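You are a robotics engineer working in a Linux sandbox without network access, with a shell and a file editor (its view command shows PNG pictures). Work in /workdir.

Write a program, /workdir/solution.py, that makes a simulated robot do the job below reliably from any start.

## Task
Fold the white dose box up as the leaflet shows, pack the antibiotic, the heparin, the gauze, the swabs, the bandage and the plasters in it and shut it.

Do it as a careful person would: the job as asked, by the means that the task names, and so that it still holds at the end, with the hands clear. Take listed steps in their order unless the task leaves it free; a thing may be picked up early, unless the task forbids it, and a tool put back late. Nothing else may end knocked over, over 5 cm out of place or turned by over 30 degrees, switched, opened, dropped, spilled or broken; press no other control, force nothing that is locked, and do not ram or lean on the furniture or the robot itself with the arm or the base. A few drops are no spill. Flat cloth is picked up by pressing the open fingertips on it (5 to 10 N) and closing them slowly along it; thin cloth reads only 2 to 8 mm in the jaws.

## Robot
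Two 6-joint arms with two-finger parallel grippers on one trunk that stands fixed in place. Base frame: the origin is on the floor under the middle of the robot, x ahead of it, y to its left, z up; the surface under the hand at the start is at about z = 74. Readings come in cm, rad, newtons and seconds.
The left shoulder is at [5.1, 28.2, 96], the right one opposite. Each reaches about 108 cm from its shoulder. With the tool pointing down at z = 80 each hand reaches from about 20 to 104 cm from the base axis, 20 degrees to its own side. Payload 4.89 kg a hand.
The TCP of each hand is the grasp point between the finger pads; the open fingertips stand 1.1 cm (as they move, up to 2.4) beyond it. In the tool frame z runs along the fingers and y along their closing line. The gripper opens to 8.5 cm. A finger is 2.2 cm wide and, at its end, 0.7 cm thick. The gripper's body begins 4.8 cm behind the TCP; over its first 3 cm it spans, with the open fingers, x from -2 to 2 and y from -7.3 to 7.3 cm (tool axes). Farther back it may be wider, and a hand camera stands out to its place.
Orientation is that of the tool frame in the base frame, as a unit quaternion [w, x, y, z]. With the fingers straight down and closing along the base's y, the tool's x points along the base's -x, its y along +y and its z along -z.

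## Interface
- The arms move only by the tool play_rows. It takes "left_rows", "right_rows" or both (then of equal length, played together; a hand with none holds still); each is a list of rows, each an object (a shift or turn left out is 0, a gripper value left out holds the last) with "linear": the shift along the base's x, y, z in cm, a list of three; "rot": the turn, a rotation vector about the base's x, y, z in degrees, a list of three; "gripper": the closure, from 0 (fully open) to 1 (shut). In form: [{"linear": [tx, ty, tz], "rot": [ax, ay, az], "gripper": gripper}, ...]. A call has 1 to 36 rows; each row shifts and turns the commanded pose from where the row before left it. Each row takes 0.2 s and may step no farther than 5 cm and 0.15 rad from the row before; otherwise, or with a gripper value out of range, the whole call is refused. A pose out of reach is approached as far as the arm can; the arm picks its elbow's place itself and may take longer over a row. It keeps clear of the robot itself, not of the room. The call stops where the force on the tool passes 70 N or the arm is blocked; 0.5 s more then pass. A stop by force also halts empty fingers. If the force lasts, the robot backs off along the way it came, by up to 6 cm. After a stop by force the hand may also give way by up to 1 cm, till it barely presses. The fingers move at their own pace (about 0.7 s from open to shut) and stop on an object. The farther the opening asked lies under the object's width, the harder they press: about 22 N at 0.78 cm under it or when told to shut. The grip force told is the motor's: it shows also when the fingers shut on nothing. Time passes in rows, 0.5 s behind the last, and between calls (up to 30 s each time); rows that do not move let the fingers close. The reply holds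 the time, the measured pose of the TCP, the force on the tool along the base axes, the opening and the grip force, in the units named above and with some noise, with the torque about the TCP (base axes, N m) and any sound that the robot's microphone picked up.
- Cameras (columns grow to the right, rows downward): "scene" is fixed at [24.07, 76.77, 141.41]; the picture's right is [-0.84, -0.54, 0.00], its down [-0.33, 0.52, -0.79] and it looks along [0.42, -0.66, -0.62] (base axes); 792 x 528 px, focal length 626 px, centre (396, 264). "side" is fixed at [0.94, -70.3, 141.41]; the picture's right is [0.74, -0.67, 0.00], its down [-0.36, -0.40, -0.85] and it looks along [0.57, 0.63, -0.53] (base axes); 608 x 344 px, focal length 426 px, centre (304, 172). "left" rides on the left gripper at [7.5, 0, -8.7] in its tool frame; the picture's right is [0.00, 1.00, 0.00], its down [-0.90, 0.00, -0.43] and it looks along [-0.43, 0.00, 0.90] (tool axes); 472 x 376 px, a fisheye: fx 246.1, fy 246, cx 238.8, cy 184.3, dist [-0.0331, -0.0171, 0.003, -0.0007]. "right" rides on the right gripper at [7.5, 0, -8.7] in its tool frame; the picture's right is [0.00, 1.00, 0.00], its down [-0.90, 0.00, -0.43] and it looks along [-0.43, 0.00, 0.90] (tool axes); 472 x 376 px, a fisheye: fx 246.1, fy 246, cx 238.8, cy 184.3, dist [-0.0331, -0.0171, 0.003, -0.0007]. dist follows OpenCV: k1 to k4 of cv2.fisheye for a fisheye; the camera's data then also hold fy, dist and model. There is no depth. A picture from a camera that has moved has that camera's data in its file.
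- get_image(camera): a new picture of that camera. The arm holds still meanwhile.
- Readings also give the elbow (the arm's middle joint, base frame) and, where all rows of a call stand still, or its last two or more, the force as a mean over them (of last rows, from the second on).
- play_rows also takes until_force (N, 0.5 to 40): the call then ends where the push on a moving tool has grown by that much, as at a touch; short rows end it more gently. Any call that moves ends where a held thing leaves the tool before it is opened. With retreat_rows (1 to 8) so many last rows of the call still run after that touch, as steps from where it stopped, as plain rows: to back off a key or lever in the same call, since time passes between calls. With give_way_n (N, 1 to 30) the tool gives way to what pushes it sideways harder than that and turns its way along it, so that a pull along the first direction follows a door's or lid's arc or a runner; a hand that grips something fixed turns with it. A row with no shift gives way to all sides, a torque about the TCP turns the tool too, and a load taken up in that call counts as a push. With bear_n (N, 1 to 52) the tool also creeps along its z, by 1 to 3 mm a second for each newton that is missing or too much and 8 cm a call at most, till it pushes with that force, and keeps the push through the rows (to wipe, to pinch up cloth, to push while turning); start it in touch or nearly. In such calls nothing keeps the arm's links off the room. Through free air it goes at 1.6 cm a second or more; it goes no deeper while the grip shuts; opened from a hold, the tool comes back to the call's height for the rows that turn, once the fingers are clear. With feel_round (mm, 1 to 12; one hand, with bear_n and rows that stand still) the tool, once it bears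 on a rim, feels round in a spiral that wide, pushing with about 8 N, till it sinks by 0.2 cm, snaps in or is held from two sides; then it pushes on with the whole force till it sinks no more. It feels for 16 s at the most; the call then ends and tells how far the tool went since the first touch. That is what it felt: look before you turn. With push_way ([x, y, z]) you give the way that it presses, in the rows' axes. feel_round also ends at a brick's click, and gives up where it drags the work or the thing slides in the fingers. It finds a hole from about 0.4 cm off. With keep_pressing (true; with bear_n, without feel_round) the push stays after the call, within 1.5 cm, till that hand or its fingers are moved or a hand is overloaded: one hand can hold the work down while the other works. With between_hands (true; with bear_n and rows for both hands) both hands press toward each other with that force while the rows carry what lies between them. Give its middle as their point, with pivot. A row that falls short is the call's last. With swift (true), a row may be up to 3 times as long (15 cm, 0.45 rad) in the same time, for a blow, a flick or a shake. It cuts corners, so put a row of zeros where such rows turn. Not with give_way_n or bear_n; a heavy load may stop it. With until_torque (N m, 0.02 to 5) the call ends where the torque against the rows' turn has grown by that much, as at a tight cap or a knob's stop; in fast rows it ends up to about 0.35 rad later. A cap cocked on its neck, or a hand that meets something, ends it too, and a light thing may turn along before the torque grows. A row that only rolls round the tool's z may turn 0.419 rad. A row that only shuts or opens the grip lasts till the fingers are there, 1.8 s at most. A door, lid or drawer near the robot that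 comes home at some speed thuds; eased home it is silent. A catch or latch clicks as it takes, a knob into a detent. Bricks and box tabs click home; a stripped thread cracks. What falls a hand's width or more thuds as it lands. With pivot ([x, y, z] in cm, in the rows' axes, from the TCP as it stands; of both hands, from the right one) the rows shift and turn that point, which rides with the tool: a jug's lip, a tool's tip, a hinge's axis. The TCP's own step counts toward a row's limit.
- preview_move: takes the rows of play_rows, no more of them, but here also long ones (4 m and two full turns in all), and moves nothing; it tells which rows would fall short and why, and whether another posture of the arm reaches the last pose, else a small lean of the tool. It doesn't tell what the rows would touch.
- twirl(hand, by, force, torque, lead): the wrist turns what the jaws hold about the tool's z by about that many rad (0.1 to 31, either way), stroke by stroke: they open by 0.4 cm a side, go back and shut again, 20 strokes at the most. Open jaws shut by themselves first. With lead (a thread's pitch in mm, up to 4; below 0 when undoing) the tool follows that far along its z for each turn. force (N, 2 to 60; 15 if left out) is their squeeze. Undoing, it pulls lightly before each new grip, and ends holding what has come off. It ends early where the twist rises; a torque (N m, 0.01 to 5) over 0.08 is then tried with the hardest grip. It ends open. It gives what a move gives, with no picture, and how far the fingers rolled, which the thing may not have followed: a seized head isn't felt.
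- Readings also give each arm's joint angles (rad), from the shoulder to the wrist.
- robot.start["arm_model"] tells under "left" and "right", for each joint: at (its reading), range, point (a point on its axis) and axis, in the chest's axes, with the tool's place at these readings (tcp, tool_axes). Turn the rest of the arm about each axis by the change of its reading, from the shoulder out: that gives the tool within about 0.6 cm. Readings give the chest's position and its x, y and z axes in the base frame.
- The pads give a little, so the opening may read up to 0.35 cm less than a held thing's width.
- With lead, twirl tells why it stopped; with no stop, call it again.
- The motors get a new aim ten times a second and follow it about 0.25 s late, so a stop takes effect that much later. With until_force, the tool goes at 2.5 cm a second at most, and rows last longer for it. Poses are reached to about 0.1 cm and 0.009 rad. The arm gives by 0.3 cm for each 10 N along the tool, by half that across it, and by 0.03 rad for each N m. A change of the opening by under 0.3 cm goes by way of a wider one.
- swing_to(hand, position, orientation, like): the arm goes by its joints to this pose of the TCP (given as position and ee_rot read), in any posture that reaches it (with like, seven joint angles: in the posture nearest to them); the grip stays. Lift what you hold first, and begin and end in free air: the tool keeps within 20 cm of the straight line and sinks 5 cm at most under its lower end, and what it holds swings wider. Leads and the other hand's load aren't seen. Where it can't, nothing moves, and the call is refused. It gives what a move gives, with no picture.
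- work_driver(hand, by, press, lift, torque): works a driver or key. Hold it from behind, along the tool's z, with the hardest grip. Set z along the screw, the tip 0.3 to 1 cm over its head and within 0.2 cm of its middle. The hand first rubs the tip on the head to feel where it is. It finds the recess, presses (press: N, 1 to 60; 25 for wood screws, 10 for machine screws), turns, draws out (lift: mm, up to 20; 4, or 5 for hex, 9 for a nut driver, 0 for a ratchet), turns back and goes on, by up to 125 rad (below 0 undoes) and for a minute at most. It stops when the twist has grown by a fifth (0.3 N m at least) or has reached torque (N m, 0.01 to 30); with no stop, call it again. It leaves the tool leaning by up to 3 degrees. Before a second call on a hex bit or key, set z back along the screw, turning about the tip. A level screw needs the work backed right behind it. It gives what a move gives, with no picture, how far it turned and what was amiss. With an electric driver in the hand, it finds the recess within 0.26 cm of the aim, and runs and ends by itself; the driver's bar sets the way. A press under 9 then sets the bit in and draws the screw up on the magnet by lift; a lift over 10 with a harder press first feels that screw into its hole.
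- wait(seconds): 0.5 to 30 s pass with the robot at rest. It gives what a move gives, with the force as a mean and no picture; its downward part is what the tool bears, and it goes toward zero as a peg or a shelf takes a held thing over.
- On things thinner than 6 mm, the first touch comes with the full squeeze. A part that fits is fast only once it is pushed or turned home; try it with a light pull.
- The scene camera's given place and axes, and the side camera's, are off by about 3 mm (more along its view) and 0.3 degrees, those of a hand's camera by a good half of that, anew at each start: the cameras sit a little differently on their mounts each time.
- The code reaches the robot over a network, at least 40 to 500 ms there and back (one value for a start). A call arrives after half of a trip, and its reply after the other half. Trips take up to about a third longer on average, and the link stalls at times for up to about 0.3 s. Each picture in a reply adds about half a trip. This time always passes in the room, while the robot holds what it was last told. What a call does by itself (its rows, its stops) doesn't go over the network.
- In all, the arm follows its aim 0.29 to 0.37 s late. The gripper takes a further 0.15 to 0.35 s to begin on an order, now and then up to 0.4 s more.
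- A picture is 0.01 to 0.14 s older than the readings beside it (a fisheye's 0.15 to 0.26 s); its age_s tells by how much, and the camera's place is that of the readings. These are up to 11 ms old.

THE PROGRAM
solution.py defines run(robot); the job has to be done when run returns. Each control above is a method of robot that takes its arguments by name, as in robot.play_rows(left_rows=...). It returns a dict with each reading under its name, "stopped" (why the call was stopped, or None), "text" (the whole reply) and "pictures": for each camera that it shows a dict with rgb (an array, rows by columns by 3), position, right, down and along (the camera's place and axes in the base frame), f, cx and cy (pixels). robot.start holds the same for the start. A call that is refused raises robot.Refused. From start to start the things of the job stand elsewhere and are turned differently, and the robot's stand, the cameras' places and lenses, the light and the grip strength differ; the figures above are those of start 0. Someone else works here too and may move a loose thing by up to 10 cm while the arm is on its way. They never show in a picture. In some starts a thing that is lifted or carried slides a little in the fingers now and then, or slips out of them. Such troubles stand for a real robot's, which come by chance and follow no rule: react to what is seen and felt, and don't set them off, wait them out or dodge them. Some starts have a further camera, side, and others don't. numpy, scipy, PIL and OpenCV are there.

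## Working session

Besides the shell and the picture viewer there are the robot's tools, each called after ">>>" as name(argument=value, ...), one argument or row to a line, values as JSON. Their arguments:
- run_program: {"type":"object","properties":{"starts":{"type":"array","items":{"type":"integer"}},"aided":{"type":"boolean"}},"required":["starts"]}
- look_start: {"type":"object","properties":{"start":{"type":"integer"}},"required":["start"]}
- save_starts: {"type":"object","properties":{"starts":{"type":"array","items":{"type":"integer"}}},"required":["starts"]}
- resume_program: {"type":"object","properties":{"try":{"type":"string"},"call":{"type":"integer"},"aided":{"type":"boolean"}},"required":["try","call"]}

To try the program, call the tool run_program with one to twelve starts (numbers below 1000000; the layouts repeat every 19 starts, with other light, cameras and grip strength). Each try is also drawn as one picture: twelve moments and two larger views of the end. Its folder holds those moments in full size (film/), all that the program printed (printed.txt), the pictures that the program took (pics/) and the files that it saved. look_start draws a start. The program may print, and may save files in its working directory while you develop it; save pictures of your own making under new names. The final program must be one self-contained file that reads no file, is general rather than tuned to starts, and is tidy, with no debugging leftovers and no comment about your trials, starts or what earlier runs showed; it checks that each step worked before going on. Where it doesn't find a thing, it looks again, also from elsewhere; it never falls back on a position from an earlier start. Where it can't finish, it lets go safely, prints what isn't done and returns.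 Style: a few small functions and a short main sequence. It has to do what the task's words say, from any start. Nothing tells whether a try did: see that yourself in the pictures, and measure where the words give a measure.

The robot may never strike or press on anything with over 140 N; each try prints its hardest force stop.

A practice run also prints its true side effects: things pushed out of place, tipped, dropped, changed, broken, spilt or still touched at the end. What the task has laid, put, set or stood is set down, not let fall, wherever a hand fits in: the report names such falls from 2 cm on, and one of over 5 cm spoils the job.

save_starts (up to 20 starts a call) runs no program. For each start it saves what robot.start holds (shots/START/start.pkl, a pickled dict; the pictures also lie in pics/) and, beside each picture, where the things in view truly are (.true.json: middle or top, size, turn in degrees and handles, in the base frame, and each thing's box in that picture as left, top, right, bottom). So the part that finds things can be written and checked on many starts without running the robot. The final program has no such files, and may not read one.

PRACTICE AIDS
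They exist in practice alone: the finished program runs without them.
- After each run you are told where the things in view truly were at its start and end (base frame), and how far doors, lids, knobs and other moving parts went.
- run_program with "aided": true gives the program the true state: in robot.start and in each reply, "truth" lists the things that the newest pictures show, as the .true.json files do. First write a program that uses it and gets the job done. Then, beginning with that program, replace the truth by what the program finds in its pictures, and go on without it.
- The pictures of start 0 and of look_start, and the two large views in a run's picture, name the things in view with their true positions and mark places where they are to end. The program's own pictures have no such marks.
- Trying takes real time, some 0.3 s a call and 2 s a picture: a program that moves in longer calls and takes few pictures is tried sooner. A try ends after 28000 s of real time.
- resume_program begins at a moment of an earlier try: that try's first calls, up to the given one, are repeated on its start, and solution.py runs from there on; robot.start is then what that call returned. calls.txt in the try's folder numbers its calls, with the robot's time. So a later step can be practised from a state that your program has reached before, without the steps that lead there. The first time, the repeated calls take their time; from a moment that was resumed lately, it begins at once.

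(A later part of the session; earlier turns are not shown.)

>>> run_program(
  starts=[101,202,303,404,505,606,707,808,909,1010,1111,1212],
)

```text
start 101: the program ran to its end; ended at 852 s after 372 calls; force stops 0; side effects: none; picture: runs/059_start101/film.png
truly, at the start (base frame, cm): white dose box middle [66.0, 8.2, 74.1], turned -169.0 degrees; antibiotic middle [78.4, 40.9, 75.1], turned 67.0 degrees; white dose box inside top [66.1, 8.1, 74.3], turned -169.0 degrees; heparin middle [85.6, 51.1, 75.0], turned -3.0 degrees; gauze middle [62.3, 40.7, 75.0], turned 143.0 degrees; swabs middle [57.5, -30.9, 75.1], turned -11.0 degrees; bandage middle [86.9, -30.9, 75.2], turned 95.0 degrees; plasters middle [64.1, -43.1, 74.9], turned -99.0 degrees; white dose box inner wall middle [62.5, 26.1, 74.1], turned to -0.0 degrees (shut 90.0, open 0.0); white dose box right lid wing middle [58.2, -18.2, 74.1], turned to 0.0 degrees (shut 90.0, open 0.0); white dose box wall top middle [63.1, 23.3, 74.1], turned to -0.0 degrees (shut 90.0, open 0.0); white dose box right back ear middle [54.8, -6.4, 74.1], turned to 0.0 degrees (shut 90.0, open 0.0); white dose box front wall middle [63.7, 20.3, 74.1], turned to -0.0 degrees (shut 90.0, open 0.0); white dose box lid middle [70.7, -15.4, 74.1], turned to 0.0 degrees (shut 90.0, open 0.0); white dose box back wall middle [68.4, -3.9, 74.1], turned to -0.0 degrees (shut 90.0, open 0.0); white dose box right front ear middle [50.1, 17.6, 74.1], turned to -0.0 degrees (shut 90.0, open 0.0)
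truly, at the end (base frame, cm): white dose box middle [68.7, 9.1, 74.1], turned -178.0 degrees; antibiotic middle [70.1, 4.2, 75.4], turned 92.0 degrees; white dose box inside top [68.7, 8.9, 74.3], turned -178.0 degrees; heparin middle [69.7, 12.6, 75.3], turned -88.0 degrees; gauze middle [63.4, 12.3, 75.3], turned -178.0 degrees; swabs middle [75.3, 12.7, 75.4], turned 2.0 degrees; bandage middle [75.5, 5.9, 75.5], turned -178.0 degrees; plasters middle [63.3, 5.2, 75.2], turned -179.0 degrees; white dose box wall top middle [68.4, 18.4, 79.5], turned to 78.2 degrees (shut 90.0, open 0.0); white dose box front wall middle [68.4, 18.7, 76.8], turned to 89.6 degrees (shut 90.0, open 0.0); white dose box right front ear middle [60.2, 18.1, 76.8], turned to 89.6 degrees (shut 90.0, open 0.0); white dose box inner wall middle [68.4, 18.0, 77.0], turned to 100.9 degrees (shut 90.0, open 0.0); white dose box lid flap middle [68.4, 17.7, 76.6], turned to 88.2 degrees (shut 90.0, open 0.0); white dose box left front ear middle [76.6, 18.7, 76.8], turned to 89.6 degrees (shut 90.0, open 0.0); white dose box lid middle [68.7, 8.6, 79.1], turned to 92.0 degrees (shut 90.0, open 0.0); white dose box right lid wing middle [58.2, 8.5, 77.0], turned to 96.1 degrees (shut 90.0, open 0.0)
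truly, parts that move: white dose box inner wall turns from 90 (shut) to 0 (open) degrees: -0 at the start, -0 to 123.5 on the way, 100.9 at the end; white dose box right lid wing turns from 90 (shut) to 0 (open) degrees: 0 at the start, 0 to 167.4 on the way, 96.1 at the end; white dose box wall top turns from 90 (shut) to 0 (open) degrees: -0 at the start, -0 to 80.8 on the way, 78.2 at the end; white dose box right back ear turns from 90 (shut) to 0 (open) degrees: 0 at the start, -12.1 to 161.6 on the way, 89.6 at the end; white dose box front wall turns from 90 (shut) to 0 (open) degrees: -0 at the start, -0.1 to 90.6 on the way, 89.6 at the end; white dose box lid turns from 90 (shut) to 0 (open) degrees: 0 at the start, -2.8 to 92 on the way, 92 at the end; white dose box back wall turns from 90 (shut) to 0 (open) degrees: -0 at the start, -0 to 90.4 on the way, 90 at the end; white dose box right front ear turns from 90 (shut) to 0 (open) degrees: -0 at the start, -12.1 to 160.5 on the way, 89.6 at the end
The box is folded, packed and shut.

start 202: the program ran to its end; ended at 380 s after 169 calls; force stops 0; side effects: none; picture: runs/059_start202/film.png
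truly, at the start (base frame, cm): white dose box middle [77.0, 6.1, 74.1], turned 177.0 degrees; antibiotic middle [71.8, 40.4, 75.1], turned 114.0 degrees; white dose box inside top [77.0, 5.9, 74.3], turned 177.0 degrees; heparin middle [99.3, 32.1, 75.0], turned 180.0 degrees; gauze middle [88.4, 39.9, 75.0], turned 58.0 degrees; swabs middle [59.6, -37.7, 75.1], turned -25.0 degrees; bandage middle [70.2, -47.6, 75.2], turned 120.0 degrees; plasters middle [98.0, -35.4, 74.9], turned 117.0 degrees; white dose box lid flap middle [74.9, -29.3, 74.1], turned to 0.0 degrees (shut 90.0, open 0.0); white dose box right front ear middle [63.9, 19.1, 74.1], turned to -0.0 degrees (shut 90.0, open 0.0); white dose box inner wall middle [78.0, 24.3, 74.1], turned to -0.0 degrees (shut 90.0, open 0.0); white dose box wall top middle [77.8, 21.4, 74.1], turned to -0.0 degrees (shut 90.0, open 0.0); white dose box front wall middle [77.7, 18.4, 74.1], turned to -0.0 degrees (shut 90.0, open 0.0); white dose box lid middle [75.6, -18.0, 74.1], turned to 0.0 degrees (shut 90.0, open 0.0); white dose box right lid wing middle [62.8, -17.6, 74.1], turned to 0.0 degrees (shut 90.0, open 0.0); white dose box right side middle [63.2, 6.9, 74.1], turned to 0.0 degrees (shut 90.0, open 0.0)
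truly, at the end (base frame, cm): white dose box middle [70.6, 8.9, 74.1], turned -180.0 degrees; antibiotic middle [71.8, 40.4, 75.1], turned 114.0 degrees; white dose box inside top [70.6, 8.7, 74.3], turned -180.0 degrees; heparin middle [99.3, 32.1, 75.0], turned 180.0 degrees; gauze middle [88.4, 39.9, 75.0], turned 58.0 degrees; swabs middle [59.6, -37.7, 75.1], turned -25.0 degrees; bandage middle [70.2, -47.6, 75.2], turned 120.0 degrees; plasters middle [98.0, -35.4, 74.9], turned 117.0 degrees; white dose box wall top middle [70.6, 21.7, 78.6], turned to 55.7 degrees (shut 90.0, open 0.0); white dose box inner wall middle [70.6, 19.5, 80.4], turned to 38.4 degrees (shut 90.0, open 0.0); white dose box lid flap middle [70.9, -26.6, 74.2], turned to 0.2 degrees (shut 90.0, open 0.0); white dose box front wall middle [70.6, 20.2, 76.2], turned to 51.2 degrees (shut 90.0, open 0.0); white dose box right front ear middle [62.0, 18.2, 77.1], turned to 89.0 degrees (shut 90.0, open 0.0); white dose box left front ear middle [79.1, 18.3, 77.1], turned to 89.0 degrees (shut 90.0, open 0.0); white dose box lid middle [70.8, -15.3, 74.1], turned to -0.0 degrees (shut 90.0, open 0.0); white dose box right lid wing middle [58.0, -15.7, 74.2], turned to 0.2 degrees (shut 90.0, open 0.0)
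truly, parts that move: white dose box lid flap turns from 90 (shut) to 0 (open) degrees: 0 at the start, 0 to 0.2 on the way, 0.2 at the end; white dose box right front ear turns from 90 (shut) to 0 (open) degrees: -0 at the start, -16.9 to 162.5 on the way, 89 at the end; white dose box inner wall turns from 90 (shut) to 0 (open) degrees: -0 at the start, -0 to 67.5 on the way, 38.4 at the end; white dose box wall top turns from 90 (shut) to 0 (open) degrees: -0 at the start, -0 to 96.5 on the way, 55.7 at the end; white dose box front wall turns from 90 (shut) to 0 (open) degrees: -0 at the start, -0.1 to 90.8 on the way, 51.2 at the end; white dose box lid turns from 90 (shut) to 0 (open) degrees: 0 at the start, -0.4 to 0 on the way, -0 at the end; white dose box right lid wing turns from 90 (shut) to 0 (open) degrees: 0 at the start, 0 to 0.2 on the way, 0.2 at the end; white dose box right side turns from 90 (shut) to 0 (open) degrees: 0 at the start, 0 to 142.3 on the way, 83.2 at the end
Stopped: the tabs do not click into their slots. Not done: fold the front wall and roll it in; fold the back ears in; fold the back wall up; fold the wings and the flap in; pack the box; shut the lid.

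start 303: the program ran to its end; ended at 925 s after 400 calls; force stops 0; side effects: none; picture: runs/059_start303/film.png
truly, at the start (base frame, cm): white dose box middle [78.0, -2.9, 74.1], turned -169.0 degrees; antibiotic middle [62.8, 34.4, 75.1], turned 70.0 degrees; white dose box inside top [78.0, -3.1, 74.3], turned -169.0 degrees; heparin middle [67.1, 43.6, 75.0], turned 8.0 degrees; gauze middle [77.1, 32.0, 75.0], turned -15.0 degrees; swabs middle [68.6, -53.9, 75.1], turned 172.0 degrees; bandage middle [83.7, -49.5, 75.2], turned 88.0 degrees; plasters middle [63.0, -41.3, 74.9], turned -43.0 degrees; white dose box right lid wing middle [70.2, -29.4, 74.1], turned to 0.0 degrees (shut 90.0, open 0.0); white dose box right front ear middle [62.1, 6.4, 74.1], turned to -0.0 degrees (shut 90.0, open 0.0); white dose box right back ear middle [66.8, -17.6, 74.1], turned to 0.0 degrees (shut 90.0, open 0.0); white dose box inner wall middle [74.4, 15.0, 74.1], turned to -0.0 degrees (shut 90.0, open 0.0); white dose box wall top middle [75.0, 12.1, 74.1], turned to -0.0 degrees (shut 90.0, open 0.0); white dose box front wall middle [75.6, 9.2, 74.1], turned to -0.0 degrees (shut 90.0, open 0.0); white dose box lid middle [82.7, -26.6, 74.1], turned to 0.0 degrees (shut 90.0, open 0.0); white dose box right side middle [64.4, -5.6, 74.1], turned to 0.0 degrees (shut 90.0, open 0.0)
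truly, at the end (base frame, cm): white dose box middle [70.6, 4.3, 74.1], turned -177.0 degrees; antibiotic middle [72.0, -0.6, 75.4], turned 92.0 degrees; white dose box inside top [70.6, 4.1, 74.3], turned -177.0 degrees; heparin middle [71.4, 7.6, 75.3], turned 93.0 degrees; gauze middle [64.8, 7.5, 75.3], turned 3.0 degrees; swabs middle [77.1, 8.0, 75.4], turned -178.0 degrees; bandage middle [77.6, 0.9, 75.5], turned 2.0 degrees; plasters middle [65.2, 0.4, 75.2], turned 2.0 degrees; white dose box wall top middle [70.2, 13.6, 79.5], turned to 78.0 degrees (shut 90.0, open 0.0); white dose box front wall middle [70.2, 13.9, 76.8], turned to 89.6 degrees (shut 90.0, open 0.0); white dose box right front ear middle [61.9, 13.2, 76.8], turned to 89.6 degrees (shut 90.0, open 0.0); white dose box lid flap middle [70.2, 12.8, 77.6], turned to 88.4 degrees (shut 90.0, open 0.0); white dose box inner wall middle [70.2, 13.2, 77.0], turned to 101.1 degrees (shut 90.0, open 0.0); white dose box left front ear middle [78.4, 14.0, 76.8], turned to 89.6 degrees (shut 90.0, open 0.0); white dose box lid middle [70.6, 3.6, 79.6], turned to 91.2 degrees (shut 90.0, open 0.0); white dose box right lid wing middle [60.2, 3.5, 77.6], turned to 97.2 degrees (shut 90.0, open 0.0)
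truly, parts that move: white dose box right lid wing turns from 90 (shut) to 0 (open) degrees: 0 at the start, 0 to 169.1 on the way, 97.2 at the end; white dose box right front ear turns from 90 (shut) to 0 (open) degrees: -0 at the start, -6.7 to 162.8 on the way, 89.6 at the end; white dose box right back ear turns from 90 (shut) to 0 (open) degrees: 0 at the start, -6.7 to 161 on the way, 89.5 at the end; white dose box inner wall turns from 90 (shut) to 0 (open) degrees: -0 at the start, -0 to 123.9 on the way, 101.1 at the end; white dose box wall top turns from 90 (shut) to 0 (open) degrees: -0 at the start, -0 to 80.4 on the way, 78 at the end; white dose box front wall turns from 90 (shut) to 0 (open) degrees: -0 at the start, -0.1 to 90.6 on the way, 89.6 at the end; white dose box lid turns from 90 (shut) to 0 (open) degrees: 0 at the start, -2.8 to 91.8 on the way, 91.2 at the end; white dose box right side turns from 90 (shut) to 0 (open) degrees: 0 at the start, 0 to 137.9 on the way, 89.5 at the end
The box is folded, packed and shut.

start 404: the program ran to its end; ended at 1016 s after 374 calls; force stops 0; side effects: none; picture: runs/059_start404/film.png
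truly, at the start (base frame, cm): white dose box middle [65.4, 0.4, 74.1], turned -171.0 degrees; antibiotic middle [49.4, 26.1, 75.1], turned -119.0 degrees; white dose box inside top [65.4, 0.2, 74.3], turned -171.0 degrees; heparin middle [68.4, 36.0, 75.0], turned -37.0 degrees; gauze middle [87.4, 14.0, 75.0], turned -25.0 degrees; swabs middle [57.9, -54.1, 75.1], turned -134.0 degrees; bandage middle [55.3, -38.3, 75.2], turned 8.0 degrees; plasters middle [75.5, -52.1, 74.9], turned -142.0 degrees; white dose box inner wall middle [62.5, 18.4, 74.1], turned to -0.0 degrees (shut 90.0, open 0.0); white dose box wall top middle [62.9, 15.5, 74.1], turned to -0.0 degrees (shut 90.0, open 0.0); white dose box front wall middle [63.4, 12.6, 74.1], turned to -0.0 degrees (shut 90.0, open 0.0); white dose box right front ear middle [49.8, 10.3, 74.1], turned to -0.0 degrees (shut 90.0, open 0.0); white dose box right lid wing middle [56.7, -25.8, 74.1], turned to 0.0 degrees (shut 90.0, open 0.0); white dose box left front ear middle [77.1, 14.7, 74.1], turned to -0.0 degrees (shut 90.0, open 0.0); white dose box right back ear middle [53.7, -13.9, 74.1], turned to 0.0 degrees (shut 90.0, open 0.0); white dose box right side middle [51.7, -1.8, 74.1], turned to 0.0 degrees (shut 90.0, open 0.0)
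truly, at the end (base frame, cm): white dose box middle [63.5, 0.7, 74.1], turned -177.0 degrees; antibiotic middle [64.5, -4.0, 75.4], turned -87.0 degrees; white dose box inside top [63.5, 0.5, 74.3], turned -177.0 degrees; heparin middle [64.3, 4.1, 75.3], turned -87.0 degrees; gauze middle [57.8, 3.8, 75.3], turned 3.0 degrees; swabs middle [69.7, 4.3, 75.4], turned -177.0 degrees; bandage middle [70.3, -2.6, 75.5], turned 3.0 degrees; plasters middle [58.2, -3.2, 75.2], turned -177.0 degrees; white dose box wall top middle [63.0, 10.0, 79.5], turned to 78.7 degrees (shut 90.0, open 0.0); white dose box front wall middle [63.0, 10.4, 76.8], turned to 89.6 degrees (shut 90.0, open 0.0); white dose box right front ear middle [54.8, 9.6, 76.8], turned to 89.6 degrees (shut 90.0, open 0.0); white dose box inner wall middle [63.0, 9.7, 77.0], turned to 100.4 degrees (shut 90.0, open 0.0); white dose box lid flap middle [63.0, 9.3, 76.6], turned to 87.6 degrees (shut 90.0, open 0.0); white dose box left front ear middle [71.2, 10.5, 76.8], turned to 89.6 degrees (shut 90.0, open 0.0); white dose box lid middle [63.5, 0.2, 79.1], turned to 92.6 degrees (shut 90.0, open 0.0); white dose box right lid wing middle [53.1, -0.1, 77.0], turned to 97.4 degrees (shut 90.0, open 0.0)
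truly, parts that move: white dose box inner wall turns from 90 (shut) to 0 (open) degrees: -0 at the start, -0 to 124.7 on the way, 100.4 at the end; white dose box wall top turns from 90 (shut) to 0 (open) degrees: -0 at the start, -0 to 81.1 on the way, 78.7 at the end; white dose box front wall turns from 90 (shut) to 0 (open) degrees: -0 at the start, -0.1 to 90.6 on the way, 89.6 at the end; white dose box right front ear turns from 90 (shut) to 0 (open) degrees: -0 at the start, -10.4 to 163.3 on the way, 89.6 at the end; white dose box right lid wing turns from 90 (shut) to 0 (open) degrees: 0 at the start, 0 to 167.6 on the way, 97.4 at the end; white dose box left front ear turns from 90 (shut) to 0 (open) degrees: -0 at the start, -23 to 161.8 on the way, 89.6 at the end; white dose box right back ear turns from 90 (shut) to 0 (open) degrees: 0 at the start, -10.4 to 162.2 on the way, 89.6 at the end; white dose box right side turns from 90 (shut) to 0 (open) degrees: 0 at the start, 0 to 139.7 on the way, 89.5 at the end
The box is folded, packed and shut.

start 505: the program ran to its end; ended at 1024 s after 418 calls; force stops 0; side effects: none; picture: runs/059_start505/film.png
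truly, at the start (base frame, cm): white dose box middle [73.7, 0.2, 74.1], turned 170.0 degrees; antibiotic middle [69.1, 44.3, 75.1], turned 64.0 degrees; white dose box inside top [73.6, 0.0, 74.3], turned 170.0 degrees; heparin middle [81.4, 25.6, 75.0], turned -5.0 degrees; gauze middle [96.7, 44.0, 75.0], turned -135.0 degrees; swabs middle [79.3, -47.4, 75.1], turned 12.0 degrees; bandage middle [61.1, -44.1, 75.2], turned 172.0 degrees; plasters middle [91.0, -45.4, 74.9], turned 170.0 degrees; white dose box lid flap middle [67.3, -34.7, 74.1], turned to 0.0 degrees (shut 90.0, open 0.0); white dose box right lid wing middle [56.7, -21.6, 74.1], turned to 0.0 degrees (shut 90.0, open 0.0); white dose box lid middle [69.4, -23.6, 74.1], turned to 0.0 degrees (shut 90.0, open 0.0); white dose box inner wall middle [76.9, 18.1, 74.1], turned to -0.0 degrees (shut 90.0, open 0.0); white dose box right front ear middle [62.3, 14.7, 74.1], turned to -0.0 degrees (shut 90.0, open 0.0); white dose box wall top middle [76.4, 15.2, 74.1], turned to -0.0 degrees (shut 90.0, open 0.0); white dose box front wall middle [75.9, 12.3, 74.1], turned to -0.0 degrees (shut 90.0, open 0.0); white dose box left lid wing middle [81.9, -26.2, 74.1], turned to 0.0 degrees (shut 90.0, open 0.0)
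truly, at the end (base frame, cm): white dose box middle [69.5, 1.2, 74.1], turned 178.0 degrees; antibiotic middle [70.5, -3.6, 75.4], turned 89.0 degrees; white dose box inside top [69.5, 1.0, 74.3], turned 178.0 degrees; heparin middle [70.5, 4.6, 75.3], turned -91.0 degrees; gauze middle [64.1, 4.7, 75.3], turned 178.0 degrees; swabs middle [76.4, 4.4, 75.4], turned -2.0 degrees; bandage middle [76.0, -2.7, 75.5], turned 178.0 degrees; plasters middle [63.7, -2.5, 75.2], turned 179.0 degrees; white dose box wall top middle [69.8, 10.6, 79.5], turned to 79.5 degrees (shut 90.0, open 0.0); white dose box right front ear middle [61.5, 10.8, 76.8], turned to 89.6 degrees (shut 90.0, open 0.0); white dose box front wall middle [69.8, 10.9, 76.8], turned to 89.6 degrees (shut 90.0, open 0.0); white dose box lid flap middle [69.8, 9.7, 77.5], turned to 88.1 degrees (shut 90.0, open 0.0); white dose box inner wall middle [69.8, 10.2, 77.0], turned to 99.5 degrees (shut 90.0, open 0.0); white dose box left front ear middle [78.0, 10.3, 76.8], turned to 89.6 degrees (shut 90.0, open 0.0); white dose box lid middle [69.5, 0.5, 79.6], turned to 91.5 degrees (shut 90.0, open 0.0); white dose box right lid wing middle [59.0, 1.2, 77.5], turned to 95.6 degrees (shut 90.0, open 0.0)
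truly, parts that move: white dose box lid flap turns from 90 (shut) to 0 (open) degrees: 0 at the start, 0 to 136 on the way, 88.1 at the end; white dose box right lid wing turns from 90 (shut) to 0 (open) degrees: 0 at the start, 0 to 165.5 on the way, 95.6 at the end; white dose box lid turns from 90 (shut) to 0 (open) degrees: 0 at the start, -2.8 to 91.9 on the way, 91.5 at the end; white dose box inner wall turns from 90 (shut) to 0 (open) degrees: -0 at the start, -0 to 123.4 on the way, 99.5 at the end; white dose box right front ear turns from 90 (shut) to 0 (open) degrees: -0 at the start, -6.9 to 161.5 on the way, 89.6 at the end; white dose box wall top turns from 90 (shut) to 0 (open) degrees: -0 at the start, -0 to 82.1 on the way, 79.5 at the end; white dose box front wall turns from 90 (shut) to 0 (open) degrees: -0 at the start, -0.1 to 90.6 on the way, 89.6 at the end; white dose box left lid wing turns from 90 (shut) to 0 (open) degrees: 0 at the start, 0 to 172 on the way, 99.6 at the end
The box is folded, packed and shut.

start 606: the program ran to its end; ended at 1058 s after 407 calls; force stops 0; side effects: none; picture: runs/059_start606/film.png
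truly, at the start (base frame, cm): white dose box middle [61.7, 4.2, 74.1], turned -168.0 degrees; antibiotic middle [68.9, 39.2, 75.1], turned 50.0 degrees; white dose box inside top [61.7, 4.1, 74.3], turned -168.0 degrees; heparin middle [54.0, 41.9, 75.0], turned 55.0 degrees; gauze middle [88.9, 25.8, 75.0], turned 171.0 degrees; swabs middle [58.2, -40.9, 75.1], turned 161.0 degrees; bandage middle [49.6, -39.6, 75.2], turned 149.0 degrees; plasters middle [81.9, -50.6, 74.9], turned -66.0 degrees; white dose box inner wall middle [58.0, 22.1, 74.1], turned to -0.0 degrees (shut 90.0, open 0.0); white dose box wall top middle [58.6, 19.3, 74.1], turned to -0.0 degrees (shut 90.0, open 0.0); white dose box front wall middle [59.2, 16.3, 74.1], turned to -0.0 degrees (shut 90.0, open 0.0); white dose box right front ear middle [45.7, 13.5, 74.1], turned to -0.0 degrees (shut 90.0, open 0.0); white dose box left front ear middle [72.7, 19.0, 74.1], turned to -0.0 degrees (shut 90.0, open 0.0); white dose box right lid wing middle [54.0, -22.3, 74.1], turned to 0.0 degrees (shut 90.0, open 0.0); white dose box lid middle [66.5, -19.4, 74.1], turned to 0.0 degrees (shut 90.0, open 0.0); white dose box lid flap middle [68.7, -30.5, 74.1], turned to 0.0 degrees (shut 90.0, open 0.0)
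truly, at the end (base frame, cm): white dose box middle [62.7, 8.4, 74.1], turned -178.0 degrees; antibiotic middle [64.1, 3.6, 75.4], turned 92.0 degrees; white dose box inside top [62.7, 8.3, 74.3], turned -178.0 degrees; heparin middle [63.7, 11.8, 75.3], turned 93.0 degrees; gauze middle [56.9, 11.4, 75.3], turned -178.0 degrees; swabs middle [69.4, 12.0, 75.4], turned -178.0 degrees; bandage middle [69.6, 5.0, 75.5], turned -178.0 degrees; plasters middle [57.4, 4.6, 75.2], turned 2.0 degrees; white dose box wall top middle [62.3, 17.8, 79.5], turned to 78.6 degrees (shut 90.0, open 0.0); white dose box front wall middle [62.3, 18.1, 76.8], turned to 89.6 degrees (shut 90.0, open 0.0); white dose box right front ear middle [54.1, 17.4, 76.8], turned to 89.6 degrees (shut 90.0, open 0.0); white dose box inner wall middle [62.3, 17.4, 77.0], turned to 100.5 degrees (shut 90.0, open 0.0); white dose box lid flap middle [62.4, 17.0, 76.6], turned to 88.0 degrees (shut 90.0, open 0.0); white dose box left front ear middle [70.6, 18.1, 76.8], turned to 89.6 degrees (shut 90.0, open 0.0); white dose box lid middle [62.7, 7.9, 79.1], turned to 92.2 degrees (shut 90.0, open 0.0); white dose box right lid wing middle [52.3, 7.8, 77.0], turned to 97.5 degrees (shut 90.0, open 0.0)
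truly, parts that move: white dose box inner wall turns from 90 (shut) to 0 (open) degrees: -0 at the start, -0 to 125.6 on the way, 100.5 at the end; white dose box wall top turns from 90 (shut) to 0 (open) degrees: -0 at the start, -0 to 81.7 on the way, 78.6 at the end; white dose box front wall turns from 90 (shut) to 0 (open) degrees: -0 at the start, -0.1 to 90.6 on the way, 89.6 at the end; white dose box right front ear turns from 90 (shut) to 0 (open) degrees: -0 at the start, -14.2 to 161.5 on the way, 89.6 at the end; white dose box left front ear turns from 90 (shut) to 0 (open) degrees: -0 at the start, -15.8 to 162.3 on the way, 89.6 at the end; white dose box right lid wing turns from 90 (shut) to 0 (open) degrees: 0 at the start, 0 to 168.4 on the way, 97.5 at the end; white dose box lid turns from 90 (shut) to 0 (open) degrees: 0 at the start, -2.7 to 92.2 on the way, 92.2 at the end; white dose box lid flap turns from 90 (shut) to 0 (open) degrees: 0 at the start, 0 to 136.9 on the way, 88 at the end
The box is folded, packed and shut.

start 707: the program ran to its end; ended at 687 s after 259 calls; force stops 1, the hardest at 70 N; side effects: none; picture: runs/059_start707/film.png
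truly, at the start (base frame, cm): white dose box middle [70.7, 14.8, 74.1], turned 171.0 degrees; antibiotic middle [94.3, 38.4, 75.1], turned 157.0 degrees; white dose box inside top [70.7, 14.6, 74.3], turned 171.0 degrees; heparin middle [57.8, 39.6, 75.0], turned 60.0 degrees; gauze middle [79.2, 48.3, 75.0], turned -103.0 degrees; swabs middle [66.9, -32.9, 75.1], turned -126.0 degrees; bandage middle [52.5, -35.7, 75.2], turned -101.0 degrees; plasters middle [78.6, -41.7, 74.9], turned 116.0 degrees; white dose box right front ear middle [59.1, 29.1, 74.1], turned to -0.0 degrees (shut 90.0, open 0.0); white dose box wall top middle [73.2, 29.9, 74.1], turned to -0.0 degrees (shut 90.0, open 0.0); white dose box front wall middle [72.8, 26.9, 74.1], turned to -0.0 degrees (shut 90.0, open 0.0); white dose box inner wall middle [73.7, 32.8, 74.1], turned to -0.0 degrees (shut 90.0, open 0.0); white dose box right side middle [57.1, 17.0, 74.1], turned to 0.0 degrees (shut 90.0, open 0.0); white dose box lid flap middle [65.0, -20.2, 74.1], turned to 0.0 degrees (shut 90.0, open 0.0); white dose box right lid wing middle [54.1, -7.3, 74.1], turned to 0.0 degrees (shut 90.0, open 0.0); white dose box left front ear middle [86.4, 24.6, 74.1], turned to -0.0 degrees (shut 90.0, open 0.0)
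truly, at the end (base frame, cm): white dose box middle [70.9, 12.5, 74.1], turned 178.0 degrees; antibiotic middle [94.3, 38.4, 75.1], turned 157.0 degrees; white dose box inside top [70.9, 12.3, 74.3], turned 178.0 degrees; heparin middle [57.8, 39.6, 75.0], turned 60.0 degrees; gauze middle [79.2, 48.3, 75.0], turned -103.0 degrees; swabs middle [64.5, -41.1, 75.1], turned -126.0 degrees; bandage middle [52.5, -35.7, 75.2], turned -101.0 degrees; plasters middle [78.6, -41.7, 74.9], turned 116.0 degrees; white dose box lid flap middle [69.7, -23.0, 74.2], turned to 0.0 degrees (shut 90.0, open 0.0); white dose box wall top middle [71.3, 21.8, 79.5], turned to 77.4 degrees (shut 90.0, open 0.0); white dose box front wall middle [71.3, 22.1, 76.8], turned to 89.6 degrees (shut 90.0, open 0.0); white dose box right front ear middle [63.0, 22.1, 76.9], turned to 89.6 degrees (shut 90.0, open 0.0); white dose box inner wall middle [71.2, 21.4, 77.0], turned to 101.6 degrees (shut 90.0, open 0.0); white dose box left front ear middle [79.4, 21.5, 76.7], turned to 89.6 degrees (shut 90.0, open 0.0); white dose box lid middle [70.1, -11.7, 74.1], turned to -0.0 degrees (shut 90.0, open 0.0); white dose box right lid wing middle [57.3, -11.6, 74.2], turned to 0.2 degrees (shut 90.0, open 0.0)
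truly, parts that move: white dose box right front ear turns from 90 (shut) to 0 (open) degrees: -0 at the start, -9.2 to 163.2 on the way, 89.6 at the end; white dose box wall top turns from 90 (shut) to 0 (open) degrees: -0 at the start, -0 to 80.3 on the way, 77.4 at the end; white dose box front wall turns from 90 (shut) to 0 (open) degrees: -0 at the start, -0.1 to 90.6 on the way, 89.6 at the end; white dose box inner wall turns from 90 (shut) to 0 (open) degrees: -0 at the start, -0 to 124 on the way, 101.6 at the end; white dose box right side turns from 90 (shut) to 0 (open) degrees: 0 at the start, 0 to 139.1 on the way, 88.9 at the end; white dose box lid flap turns from 90 (shut) to 0 (open) degrees: 0 at the start, 0 to 0.2 on the way, 0 at the end; white dose box right lid wing turns from 90 (shut) to 0 (open) degrees: 0 at the start, 0 to 0.3 on the way, 0.2 at the end; white dose box left front ear turns from 90 (shut) to 0 (open) degrees: -0 at the start, -20.4 to 159.6 on the way, 89.6 at the end
Stopped: the back wall does not come up. Not done: fold the back wall up; fold the wings and the flap in; pack the box; shut the lid.

start 808: the program ran to its end; ended at 993 s after 387 calls; force stops 0; side effects: none; picture: runs/059_start808/film.png
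truly, at the start (base frame, cm): white dose box middle [75.5, 11.0, 74.1], turned -172.0 degrees; antibiotic middle [87.6, 37.6, 75.1], turned -130.0 degrees; white dose box inside top [75.5, 10.8, 74.3], turned -172.0 degrees; heparin middle [65.7, 42.4, 75.0], turned 109.0 degrees; gauze middle [89.8, 50.6, 75.0], turned -83.0 degrees; swabs middle [73.3, -41.8, 75.1], turned 171.0 degrees; bandage middle [89.1, -50.2, 75.2], turned -159.0 degrees; plasters middle [93.3, -35.6, 74.9], turned -121.0 degrees; white dose box inner wall middle [72.9, 29.0, 74.1], turned to -0.0 degrees (shut 90.0, open 0.0); white dose box wall top middle [73.3, 26.1, 74.1], turned to -0.0 degrees (shut 90.0, open 0.0); white dose box front wall middle [73.7, 23.2, 74.1], turned to -0.0 degrees (shut 90.0, open 0.0); white dose box right front ear middle [60.1, 21.1, 74.1], turned to -0.0 degrees (shut 90.0, open 0.0); white dose box left front ear middle [87.4, 25.0, 74.1], turned to -0.0 degrees (shut 90.0, open 0.0); white dose box right side middle [61.8, 9.0, 74.1], turned to 0.0 degrees (shut 90.0, open 0.0); white dose box left side middle [89.2, 12.9, 74.1], turned to 0.0 degrees (shut 90.0, open 0.0)
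truly, at the end (base frame, cm): white dose box middle [71.4, 7.5, 74.1], turned -179.0 degrees; antibiotic middle [72.6, 2.4, 75.4], turned -89.0 degrees; white dose box inside top [71.4, 7.3, 74.3], turned -179.0 degrees; heparin middle [72.5, 11.0, 75.3], turned 91.0 degrees; gauze middle [66.1, 10.8, 75.3], turned 2.0 degrees; swabs middle [78.2, 11.1, 75.4], turned -178.0 degrees; bandage middle [78.2, 4.1, 75.5], turned -178.0 degrees; plasters middle [65.9, 3.8, 75.2], turned -179.0 degrees; white dose box wall top middle [71.1, 16.8, 79.5], turned to 78.8 degrees (shut 90.0, open 0.0); white dose box front wall middle [71.1, 17.2, 76.8], turned to 89.6 degrees (shut 90.0, open 0.0); white dose box right front ear middle [62.9, 16.6, 76.8], turned to 89.6 degrees (shut 90.0, open 0.0); white dose box inner wall middle [71.1, 16.5, 77.0], turned to 100.3 degrees (shut 90.0, open 0.0); white dose box lid flap middle [71.1, 16.1, 76.6], turned to 87.9 degrees (shut 90.0, open 0.0); white dose box left front ear middle [79.4, 17.0, 76.8], turned to 89.6 degrees (shut 90.0, open 0.0); white dose box lid middle [71.4, 7.0, 79.1], turned to 92.3 degrees (shut 90.0, open 0.0); white dose box right lid wing middle [60.9, 7.0, 77.0], turned to 95.9 degrees (shut 90.0, open 0.0)
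truly, parts that move: white dose box inner wall turns from 90 (shut) to 0 (open) degrees: -0 at the start, -0 to 123.2 on the way, 100.3 at the end; white dose box wall top turns from 90 (shut) to 0 (open) degrees: -0 at the start, -0 to 81.6 on the way, 78.8 at the end; white dose box front wall turns from 90 (shut) to 0 (open) degrees: -0 at the start, -0.1 to 90.6 on the way, 89.6 at the end; white dose box right front ear turns from 90 (shut) to 0 (open) degrees: -0 at the start, -10.7 to 160.9 on the way, 89.6 at the end; white dose box left front ear turns from 90 (shut) to 0 (open) degrees: -0 at the start, -17.2 to 161.8 on the way, 89.6 at the end; white dose box right side turns from 90 (shut) to 0 (open) degrees: 0 at the start, -0.2 to 139.8 on the way, 89.6 at the end; white dose box left side turns from 90 (shut) to 0 (open) degrees: 0 at the start, 0 to 142.5 on the way, 89.5 at the end; white dose box right lid wing turns from 90 (shut) to 0 (open) degrees: 0 at the start, 0 to 166.4 on the way, 95.9 at the end
The box is folded, packed and shut.

start 909: the program ran to its end; ended at 834 s after 347 calls; force stops 0; side effects: none; picture: runs/059_start909/film.png
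truly, at the start (base frame, cm): white dose box middle [72.7, 5.6, 74.1], turned -176.0 degrees; antibiotic middle [52.3, 17.0, 75.1], turned 84.0 degrees; white dose box inside top [72.7, 5.5, 74.3], turned -176.0 degrees; heparin middle [66.3, 35.7, 75.0], turned -27.0 degrees; gauze middle [87.0, 37.4, 75.0], turned -80.0 degrees; swabs middle [76.4, -41.2, 75.1], turned -72.0 degrees; bandage middle [62.8, -41.4, 75.2], turned 161.0 degrees; plasters middle [58.0, -57.0, 74.9], turned -107.0 degrees; white dose box right front ear middle [58.2, 17.0, 74.1], turned to -0.0 degrees (shut 90.0, open 0.0); white dose box front wall middle [72.0, 17.9, 74.1], turned to -0.0 degrees (shut 90.0, open 0.0); white dose box wall top middle [71.8, 20.9, 74.1], turned to -0.0 degrees (shut 90.0, open 0.0); white dose box inner wall middle [71.6, 23.8, 74.1], turned to -0.0 degrees (shut 90.0, open 0.0); white dose box right side middle [58.9, 4.8, 74.1], turned to 0.0 degrees (shut 90.0, open 0.0); white dose box right lid wing middle [61.5, -19.6, 74.1], turned to 0.0 degrees (shut 90.0, open 0.0); white dose box lid flap middle [74.9, -29.8, 74.1], turned to 0.0 degrees (shut 90.0, open 0.0); white dose box lid middle [74.2, -18.4, 74.1], turned to 0.0 degrees (shut 90.0, open 0.0)
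truly, at the end (base frame, cm): white dose box middle [71.9, 6.6, 74.1], turned -178.0 degrees; antibiotic middle [73.2, 1.8, 75.4], turned 92.0 degrees; white dose box inside top [71.9, 6.5, 74.3], turned -178.0 degrees; heparin middle [72.8, 10.0, 75.3], turned -88.0 degrees; gauze middle [66.2, 9.7, 75.3], turned 2.0 degrees; swabs middle [78.4, 10.0, 75.4], turned 2.0 degrees; bandage middle [78.5, 3.1, 75.5], turned -178.0 degrees; plasters middle [66.4, 2.8, 75.2], turned -178.0 degrees; white dose box wall top middle [71.6, 16.0, 79.5], turned to 78.3 degrees (shut 90.0, open 0.0); white dose box front wall middle [71.6, 16.3, 76.8], turned to 89.6 degrees (shut 90.0, open 0.0); white dose box right front ear middle [63.4, 15.7, 76.8], turned to 89.6 degrees (shut 90.0, open 0.0); white dose box inner wall middle [71.7, 15.6, 77.0], turned to 100.7 degrees (shut 90.0, open 0.0); white dose box lid flap middle [71.7, 15.2, 76.6], turned to 88.2 degrees (shut 90.0, open 0.0); white dose box left front ear middle [79.9, 16.2, 76.8], turned to 89.6 degrees (shut 90.0, open 0.0); white dose box lid middle [71.9, 6.1, 79.1], turned to 92.1 degrees (shut 90.0, open 0.0); white dose box right lid wing middle [61.5, 6.1, 77.0], turned to 97.2 degrees (shut 90.0, open 0.0)
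truly, parts that move: white dose box right front ear turns from 90 (shut) to 0 (open) degrees: -0 at the start, -7.8 to 162 on the way, 89.6 at the end; white dose box front wall turns from 90 (shut) to 0 (open) degrees: -0 at the start, -0.1 to 90.6 on the way, 89.6 at the end; white dose box wall top turns from 90 (shut) to 0 (open) degrees: -0 at the start, -0 to 80.6 on the way, 78.3 at the end; white dose box inner wall turns from 90 (shut) to 0 (open) degrees: -0 at the start, -0 to 123.7 on the way, 100.7 at the end; white dose box right side turns from 90 (shut) to 0 (open) degrees: 0 at the start, 0 to 138.4 on the way, 89.5 at the end; white dose box right lid wing turns from 90 (shut) to 0 (open) degrees: 0 at the start, 0 to 168.8 on the way, 97.2 at the end; white dose box lid flap turns from 90 (shut) to 0 (open) degrees: 0 at the start, 0 to 137.4 on the way, 88.2 at the end; white dose box lid turns from 90 (shut) to 0 (open) degrees: 0 at the start, -2.8 to 92.1 on the way, 92.1 at the end
The box is folded, packed and shut.

start 1010: the program ran to its end; ended at 865 s after 395 calls; force stops 0; side effects: none; picture: runs/059_start1010/film.png
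truly, at the start (base frame, cm): white dose box middle [73.6, 0.2, 74.1], turned -161.0 degrees; antibiotic middle [62.8, 35.3, 75.1], turned -42.0 degrees; white dose box inside top [73.6, 0.1, 74.3], turned -161.0 degrees; heparin middle [68.1, 45.8, 75.0], turned 53.0 degrees; gauze middle [98.7, 27.5, 75.0], turned -80.0 degrees; swabs middle [62.2, -50.0, 75.1], turned 105.0 degrees; bandage middle [70.8, -40.8, 75.2], turned -4.0 degrees; plasters middle [81.0, -45.1, 74.9], turned 108.0 degrees; white dose box inner wall middle [67.7, 17.5, 74.1], turned to -0.0 degrees (shut 90.0, open 0.0); white dose box right lid wing middle [69.3, -27.1, 74.1], turned to 0.0 degrees (shut 90.0, open 0.0); white dose box wall top middle [68.6, 14.7, 74.1], turned to -0.0 degrees (shut 90.0, open 0.0); white dose box front wall middle [69.6, 11.9, 74.1], turned to -0.0 degrees (shut 90.0, open 0.0); white dose box right back ear middle [64.5, -15.8, 74.1], turned to 0.0 degrees (shut 90.0, open 0.0); white dose box right front ear middle [56.6, 7.4, 74.1], turned to -0.0 degrees (shut 90.0, open 0.0); white dose box lid middle [81.3, -22.6, 74.1], turned to 0.0 degrees (shut 90.0, open 0.0); white dose box left front ear middle [82.7, 16.3, 74.1], turned to -0.0 degrees (shut 90.0, open 0.0)
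truly, at the end (base frame, cm): white dose box middle [70.5, 4.8, 74.1], turned -178.0 degrees; antibiotic middle [71.8, -0.1, 75.4], turned -88.0 degrees; white dose box inside top [70.5, 4.6, 74.3], turned -178.0 degrees; heparin middle [71.5, 8.3, 75.3], turned 92.0 degrees; gauze middle [64.8, 7.9, 75.3], turned 2.0 degrees; swabs middle [77.2, 8.3, 75.4], turned -178.0 degrees; bandage middle [77.5, 1.5, 75.5], turned 2.0 degrees; plasters middle [65.1, 0.9, 75.2], turned -178.0 degrees; white dose box wall top middle [70.2, 14.2, 79.5], turned to 77.8 degrees (shut 90.0, open 0.0); white dose box front wall middle [70.2, 14.5, 76.8], turned to 89.6 degrees (shut 90.0, open 0.0); white dose box right front ear middle [62.0, 13.9, 76.8], turned to 89.6 degrees (shut 90.0, open 0.0); white dose box lid flap middle [70.2, 13.3, 77.5], turned to 88.0 degrees (shut 90.0, open 0.0); white dose box inner wall middle [70.2, 13.8, 77.0], turned to 101.3 degrees (shut 90.0, open 0.0); white dose box left front ear middle [78.4, 14.4, 76.8], turned to 89.6 degrees (shut 90.0, open 0.0); white dose box lid middle [70.5, 4.1, 79.6], turned to 91.6 degrees (shut 90.0, open 0.0); white dose box right lid wing middle [60.1, 4.2, 77.5], turned to 96.7 degrees (shut 90.0, open 0.0)
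truly, parts that move: white dose box inner wall turns from 90 (shut) to 0 (open) degrees: -0 at the start, -0 to 123.4 on the way, 101.3 at the end; white dose box right lid wing turns from 90 (shut) to 0 (open) degrees: 0 at the start, 0 to 168.6 on the way, 96.7 at the end; white dose box wall top turns from 90 (shut) to 0 (open) degrees: -0 at the start, -0 to 80.4 on the way, 77.8 at the end; white dose box front wall turns from 90 (shut) to 0 (open) degrees: -0 at the start, -0.1 to 90.6 on the way, 89.6 at the end; white dose box right back ear turns from 90 (shut) to 0 (open) degrees: 0 at the start, -9.1 to 161.4 on the way, 89.5 at the end; white dose box right front ear turns from 90 (shut) to 0 (open) degrees: -0 at the start, -9.1 to 161.8 on the way, 89.6 at the end; white dose box lid turns from 90 (shut) to 0 (open) degrees: 0 at the start, -2.8 to 92.1 on the way, 91.6 at the end; white dose box left front ear turns from 90 (shut) to 0 (open) degrees: -0 at the start, -20.1 to 163.8 on the way, 89.6 at the end
The box is folded, packed and shut.

start 1111: the program ran to its end; ended at 1036 s after 456 calls; force stops 0; side effects: none; picture: runs/059_start1111/film.png
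truly, at the start (base frame, cm): white dose box middle [74.4, 13.1, 74.2], turned -163.0 degrees; antibiotic middle [69.6, 55.2, 75.1], turned -99.0 degrees; white dose box inside top [74.5, 12.9, 74.3], turned -163.0 degrees; heparin middle [75.4, 42.0, 75.0], turned -105.0 degrees; gauze middle [101.8, 35.0, 75.0], turned 80.0 degrees; swabs middle [65.2, -25.3, 75.1], turned -43.0 degrees; bandage middle [61.0, -39.9, 75.2], turned 117.0 degrees; plasters middle [80.2, -35.6, 74.9], turned 40.0 degrees; white dose box inner wall middle [69.0, 30.5, 74.1], turned to 0.0 degrees (shut 90.0, open 0.0); white dose box right lid wing middle [69.5, -14.1, 74.1], turned to 0.0 degrees (shut 90.0, open 0.0); white dose box wall top middle [69.9, 27.7, 74.1], turned to 0.0 degrees (shut 90.0, open 0.0); white dose box right back ear middle [64.9, -2.7, 74.2], turned to 0.0 degrees (shut 90.0, open 0.0); white dose box front wall middle [70.8, 24.9, 74.2], turned to 0.0 degrees (shut 90.0, open 0.0); white dose box right front ear middle [57.6, 20.7, 74.2], turned to 0.0 degrees (shut 90.0, open 0.0); white dose box left front ear middle [84.0, 28.9, 74.1], turned to 0.0 degrees (shut 90.0, open 0.0); white dose box lid middle [81.6, -10.0, 74.1], turned to 0.0 degrees (shut 90.0, open 0.0)
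truly, at the end (base frame, cm): white dose box middle [69.6, 8.9, 74.1], turned -178.0 degrees; antibiotic middle [71.0, 4.1, 75.4], turned -88.0 degrees; white dose box inside top [69.6, 8.7, 74.3], turned -178.0 degrees; heparin middle [70.7, 12.4, 75.3], turned -87.0 degrees; gauze middle [64.2, 12.0, 75.3], turned 2.0 degrees; swabs middle [76.5, 12.6, 75.4], turned 2.0 degrees; bandage middle [76.6, 5.3, 75.5], turned -178.0 degrees; plasters middle [64.2, 5.1, 75.2], turned 2.0 degrees; white dose box wall top middle [69.3, 18.2, 79.5], turned to 78.6 degrees (shut 90.0, open 0.0); white dose box front wall middle [69.3, 18.5, 76.8], turned to 89.6 degrees (shut 90.0, open 0.0); white dose box right front ear middle [61.1, 17.9, 76.8], turned to 89.6 degrees (shut 90.0, open 0.0); white dose box lid flap middle [69.3, 17.4, 77.5], turned to 88.1 degrees (shut 90.0, open 0.0); white dose box inner wall middle [69.3, 17.8, 77.0], turned to 100.5 degrees (shut 90.0, open 0.0); white dose box left front ear middle [77.5, 18.5, 76.8], turned to 89.6 degrees (shut 90.0, open 0.0); white dose box lid middle [69.7, 8.2, 79.6], turned to 91.5 degrees (shut 90.0, open 0.0); white dose box right lid wing middle [59.2, 8.1, 77.5], turned to 96.0 degrees (shut 90.0, open 0.0)
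truly, parts that move: white dose box inner wall turns from 90 (shut) to 0 (open) degrees: 0 at the start, 0 to 123.3 on the way, 100.5 at the end; white dose box right lid wing turns from 90 (shut) to 0 (open) degrees: 0 at the start, 0 to 167.1 on the way, 96 at the end; white dose box wall top turns from 90 (shut) to 0 (open) degrees: 0 at the start, 0 to 81.2 on the way, 78.6 at the end; white dose box right back ear turns from 90 (shut) to 0 (open) degrees: 0 at the start, -12.1 to 161.2 on the way, 89.5 at the end; white dose box front wall turns from 90 (shut) to 0 (open) degrees: 0 at the start, -0.1 to 90.6 on the way, 89.6 at the end; white dose box right front ear turns from 90 (shut) to 0 (open) degrees: 0 at the start, -12.1 to 163.8 on the way, 89.6 at the end; white dose box left front ear turns from 90 (shut) to 0 (open) degrees: 0 at the start, -18.6 to 161.8 on the way, 89.6 at the end; white dose box lid turns from 90 (shut) to 0 (open) degrees: 0 at the start, -2.8 to 91.9 on the way, 91.5 at the end
The box is folded, packed and shut.

start 1212: the program ran to its end; ended at 340 s after 174 calls; force stops 0; side effects: none; picture: runs/059_start1212/film.png
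truly, at the start (base frame, cm): white dose box middle [70.1, 15.9, 74.1], turned -176.0 degrees; antibiotic middle [62.2, 43.2, 75.1], turned -130.0 degrees; white dose box inside top [70.1, 15.8, 74.3], turned -176.0 degrees; heparin middle [47.9, 51.2, 75.0], turned -72.0 degrees; gauze middle [76.4, 48.6, 75.0], turned 15.0 degrees; swabs middle [47.9, -29.2, 75.1], turned -61.0 degrees; bandage middle [61.1, -43.3, 75.2], turned 94.0 degrees; plasters middle [85.6, -40.3, 74.9], turned 121.0 degrees; white dose box right lid wing middle [58.9, -9.3, 74.1], turned to 0.0 degrees (shut 90.0, open 0.0); white dose box inner wall middle [68.9, 34.1, 74.1], turned to -0.0 degrees (shut 90.0, open 0.0); white dose box wall top middle [69.1, 31.2, 74.1], turned to -0.0 degrees (shut 90.0, open 0.0); white dose box right front ear middle [55.5, 27.3, 74.1], turned to -0.0 degrees (shut 90.0, open 0.0); white dose box front wall middle [69.3, 28.2, 74.1], turned to -0.0 degrees (shut 90.0, open 0.0); white dose box lid flap middle [72.4, -19.5, 74.1], turned to 0.0 degrees (shut 90.0, open 0.0); white dose box lid middle [71.7, -8.1, 74.1], turned to 0.0 degrees (shut 90.0, open 0.0); white dose box right back ear middle [57.1, 2.8, 74.1], turned to 0.0 degrees (shut 90.0, open 0.0)
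truly, at the end (base frame, cm): white dose box middle [66.5, 13.5, 74.1], turned 180.0 degrees; antibiotic middle [62.2, 43.2, 75.1], turned -130.0 degrees; white dose box inside top [66.5, 13.3, 74.3], turned 180.0 degrees; heparin middle [47.9, 51.2, 75.0], turned -72.0 degrees; gauze middle [76.4, 48.6, 75.0], turned 15.0 degrees; swabs middle [47.9, -29.2, 75.1], turned -61.0 degrees; bandage middle [61.1, -43.3, 75.2], turned 94.0 degrees; plasters middle [85.6, -40.3, 74.9], turned 121.0 degrees; white dose box wall top middle [66.5, 26.4, 78.6], turned to 56.7 degrees (shut 90.0, open 0.0); white dose box inner wall middle [66.5, 24.2, 80.4], turned to 37.2 degrees (shut 90.0, open 0.0); white dose box lid flap middle [66.2, -22.0, 74.2], turned to 0.1 degrees (shut 90.0, open 0.0); white dose box front wall middle [66.5, 24.8, 76.2], turned to 50.3 degrees (shut 90.0, open 0.0); white dose box right front ear middle [57.9, 22.9, 77.2], turned to 88.9 degrees (shut 90.0, open 0.0); white dose box left front ear middle [75.1, 22.8, 77.1], turned to 88.0 degrees (shut 90.0, open 0.0); white dose box lid middle [66.3, -10.7, 74.1], turned to 0.0 degrees (shut 90.0, open 0.0); white dose box right lid wing middle [53.5, -10.9, 74.2], turned to 0.1 degrees (shut 90.0, open 0.0)
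truly, parts that move: white dose box right lid wing turns from 90 (shut) to 0 (open) degrees: 0 at the start, 0 to 0.2 on the way, 0.1 at the end; white dose box inner wall turns from 90 (shut) to 0 (open) degrees: -0 at the start, -0 to 65.9 on the way, 37.2 at the end; white dose box wall top turns from 90 (shut) to 0 (open) degrees: -0 at the start, -0 to 97.4 on the way, 56.7 at the end; white dose box right front ear turns from 90 (shut) to 0 (open) degrees: -0 at the start, -10.1 to 162.3 on the way, 88.9 at the end; white dose box front wall turns from 90 (shut) to 0 (open) degrees: -0 at the start, -0.1 to 90.6 on the way, 50.3 at the end; white dose box lid flap turns from 90 (shut) to 0 (open) degrees: 0 at the start, 0 to 0.1 on the way, 0.1 at the end; white dose box lid turns from 90 (shut) to 0 (open) degrees: 0 at the start, -0.6 to 0 on the way, 0 at the end; white dose box right back ear turns from 90 (shut) to 0 (open) degrees: 0 at the start, -10.1 to 0.2 on the way, -0.5 at the end
Stopped: the tabs do not click into their slots. Not done: fold the front wall and roll it in; fold the back ears in; fold the back wall up; fold the wings and the flap in; pack the box; shut the lid.
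```

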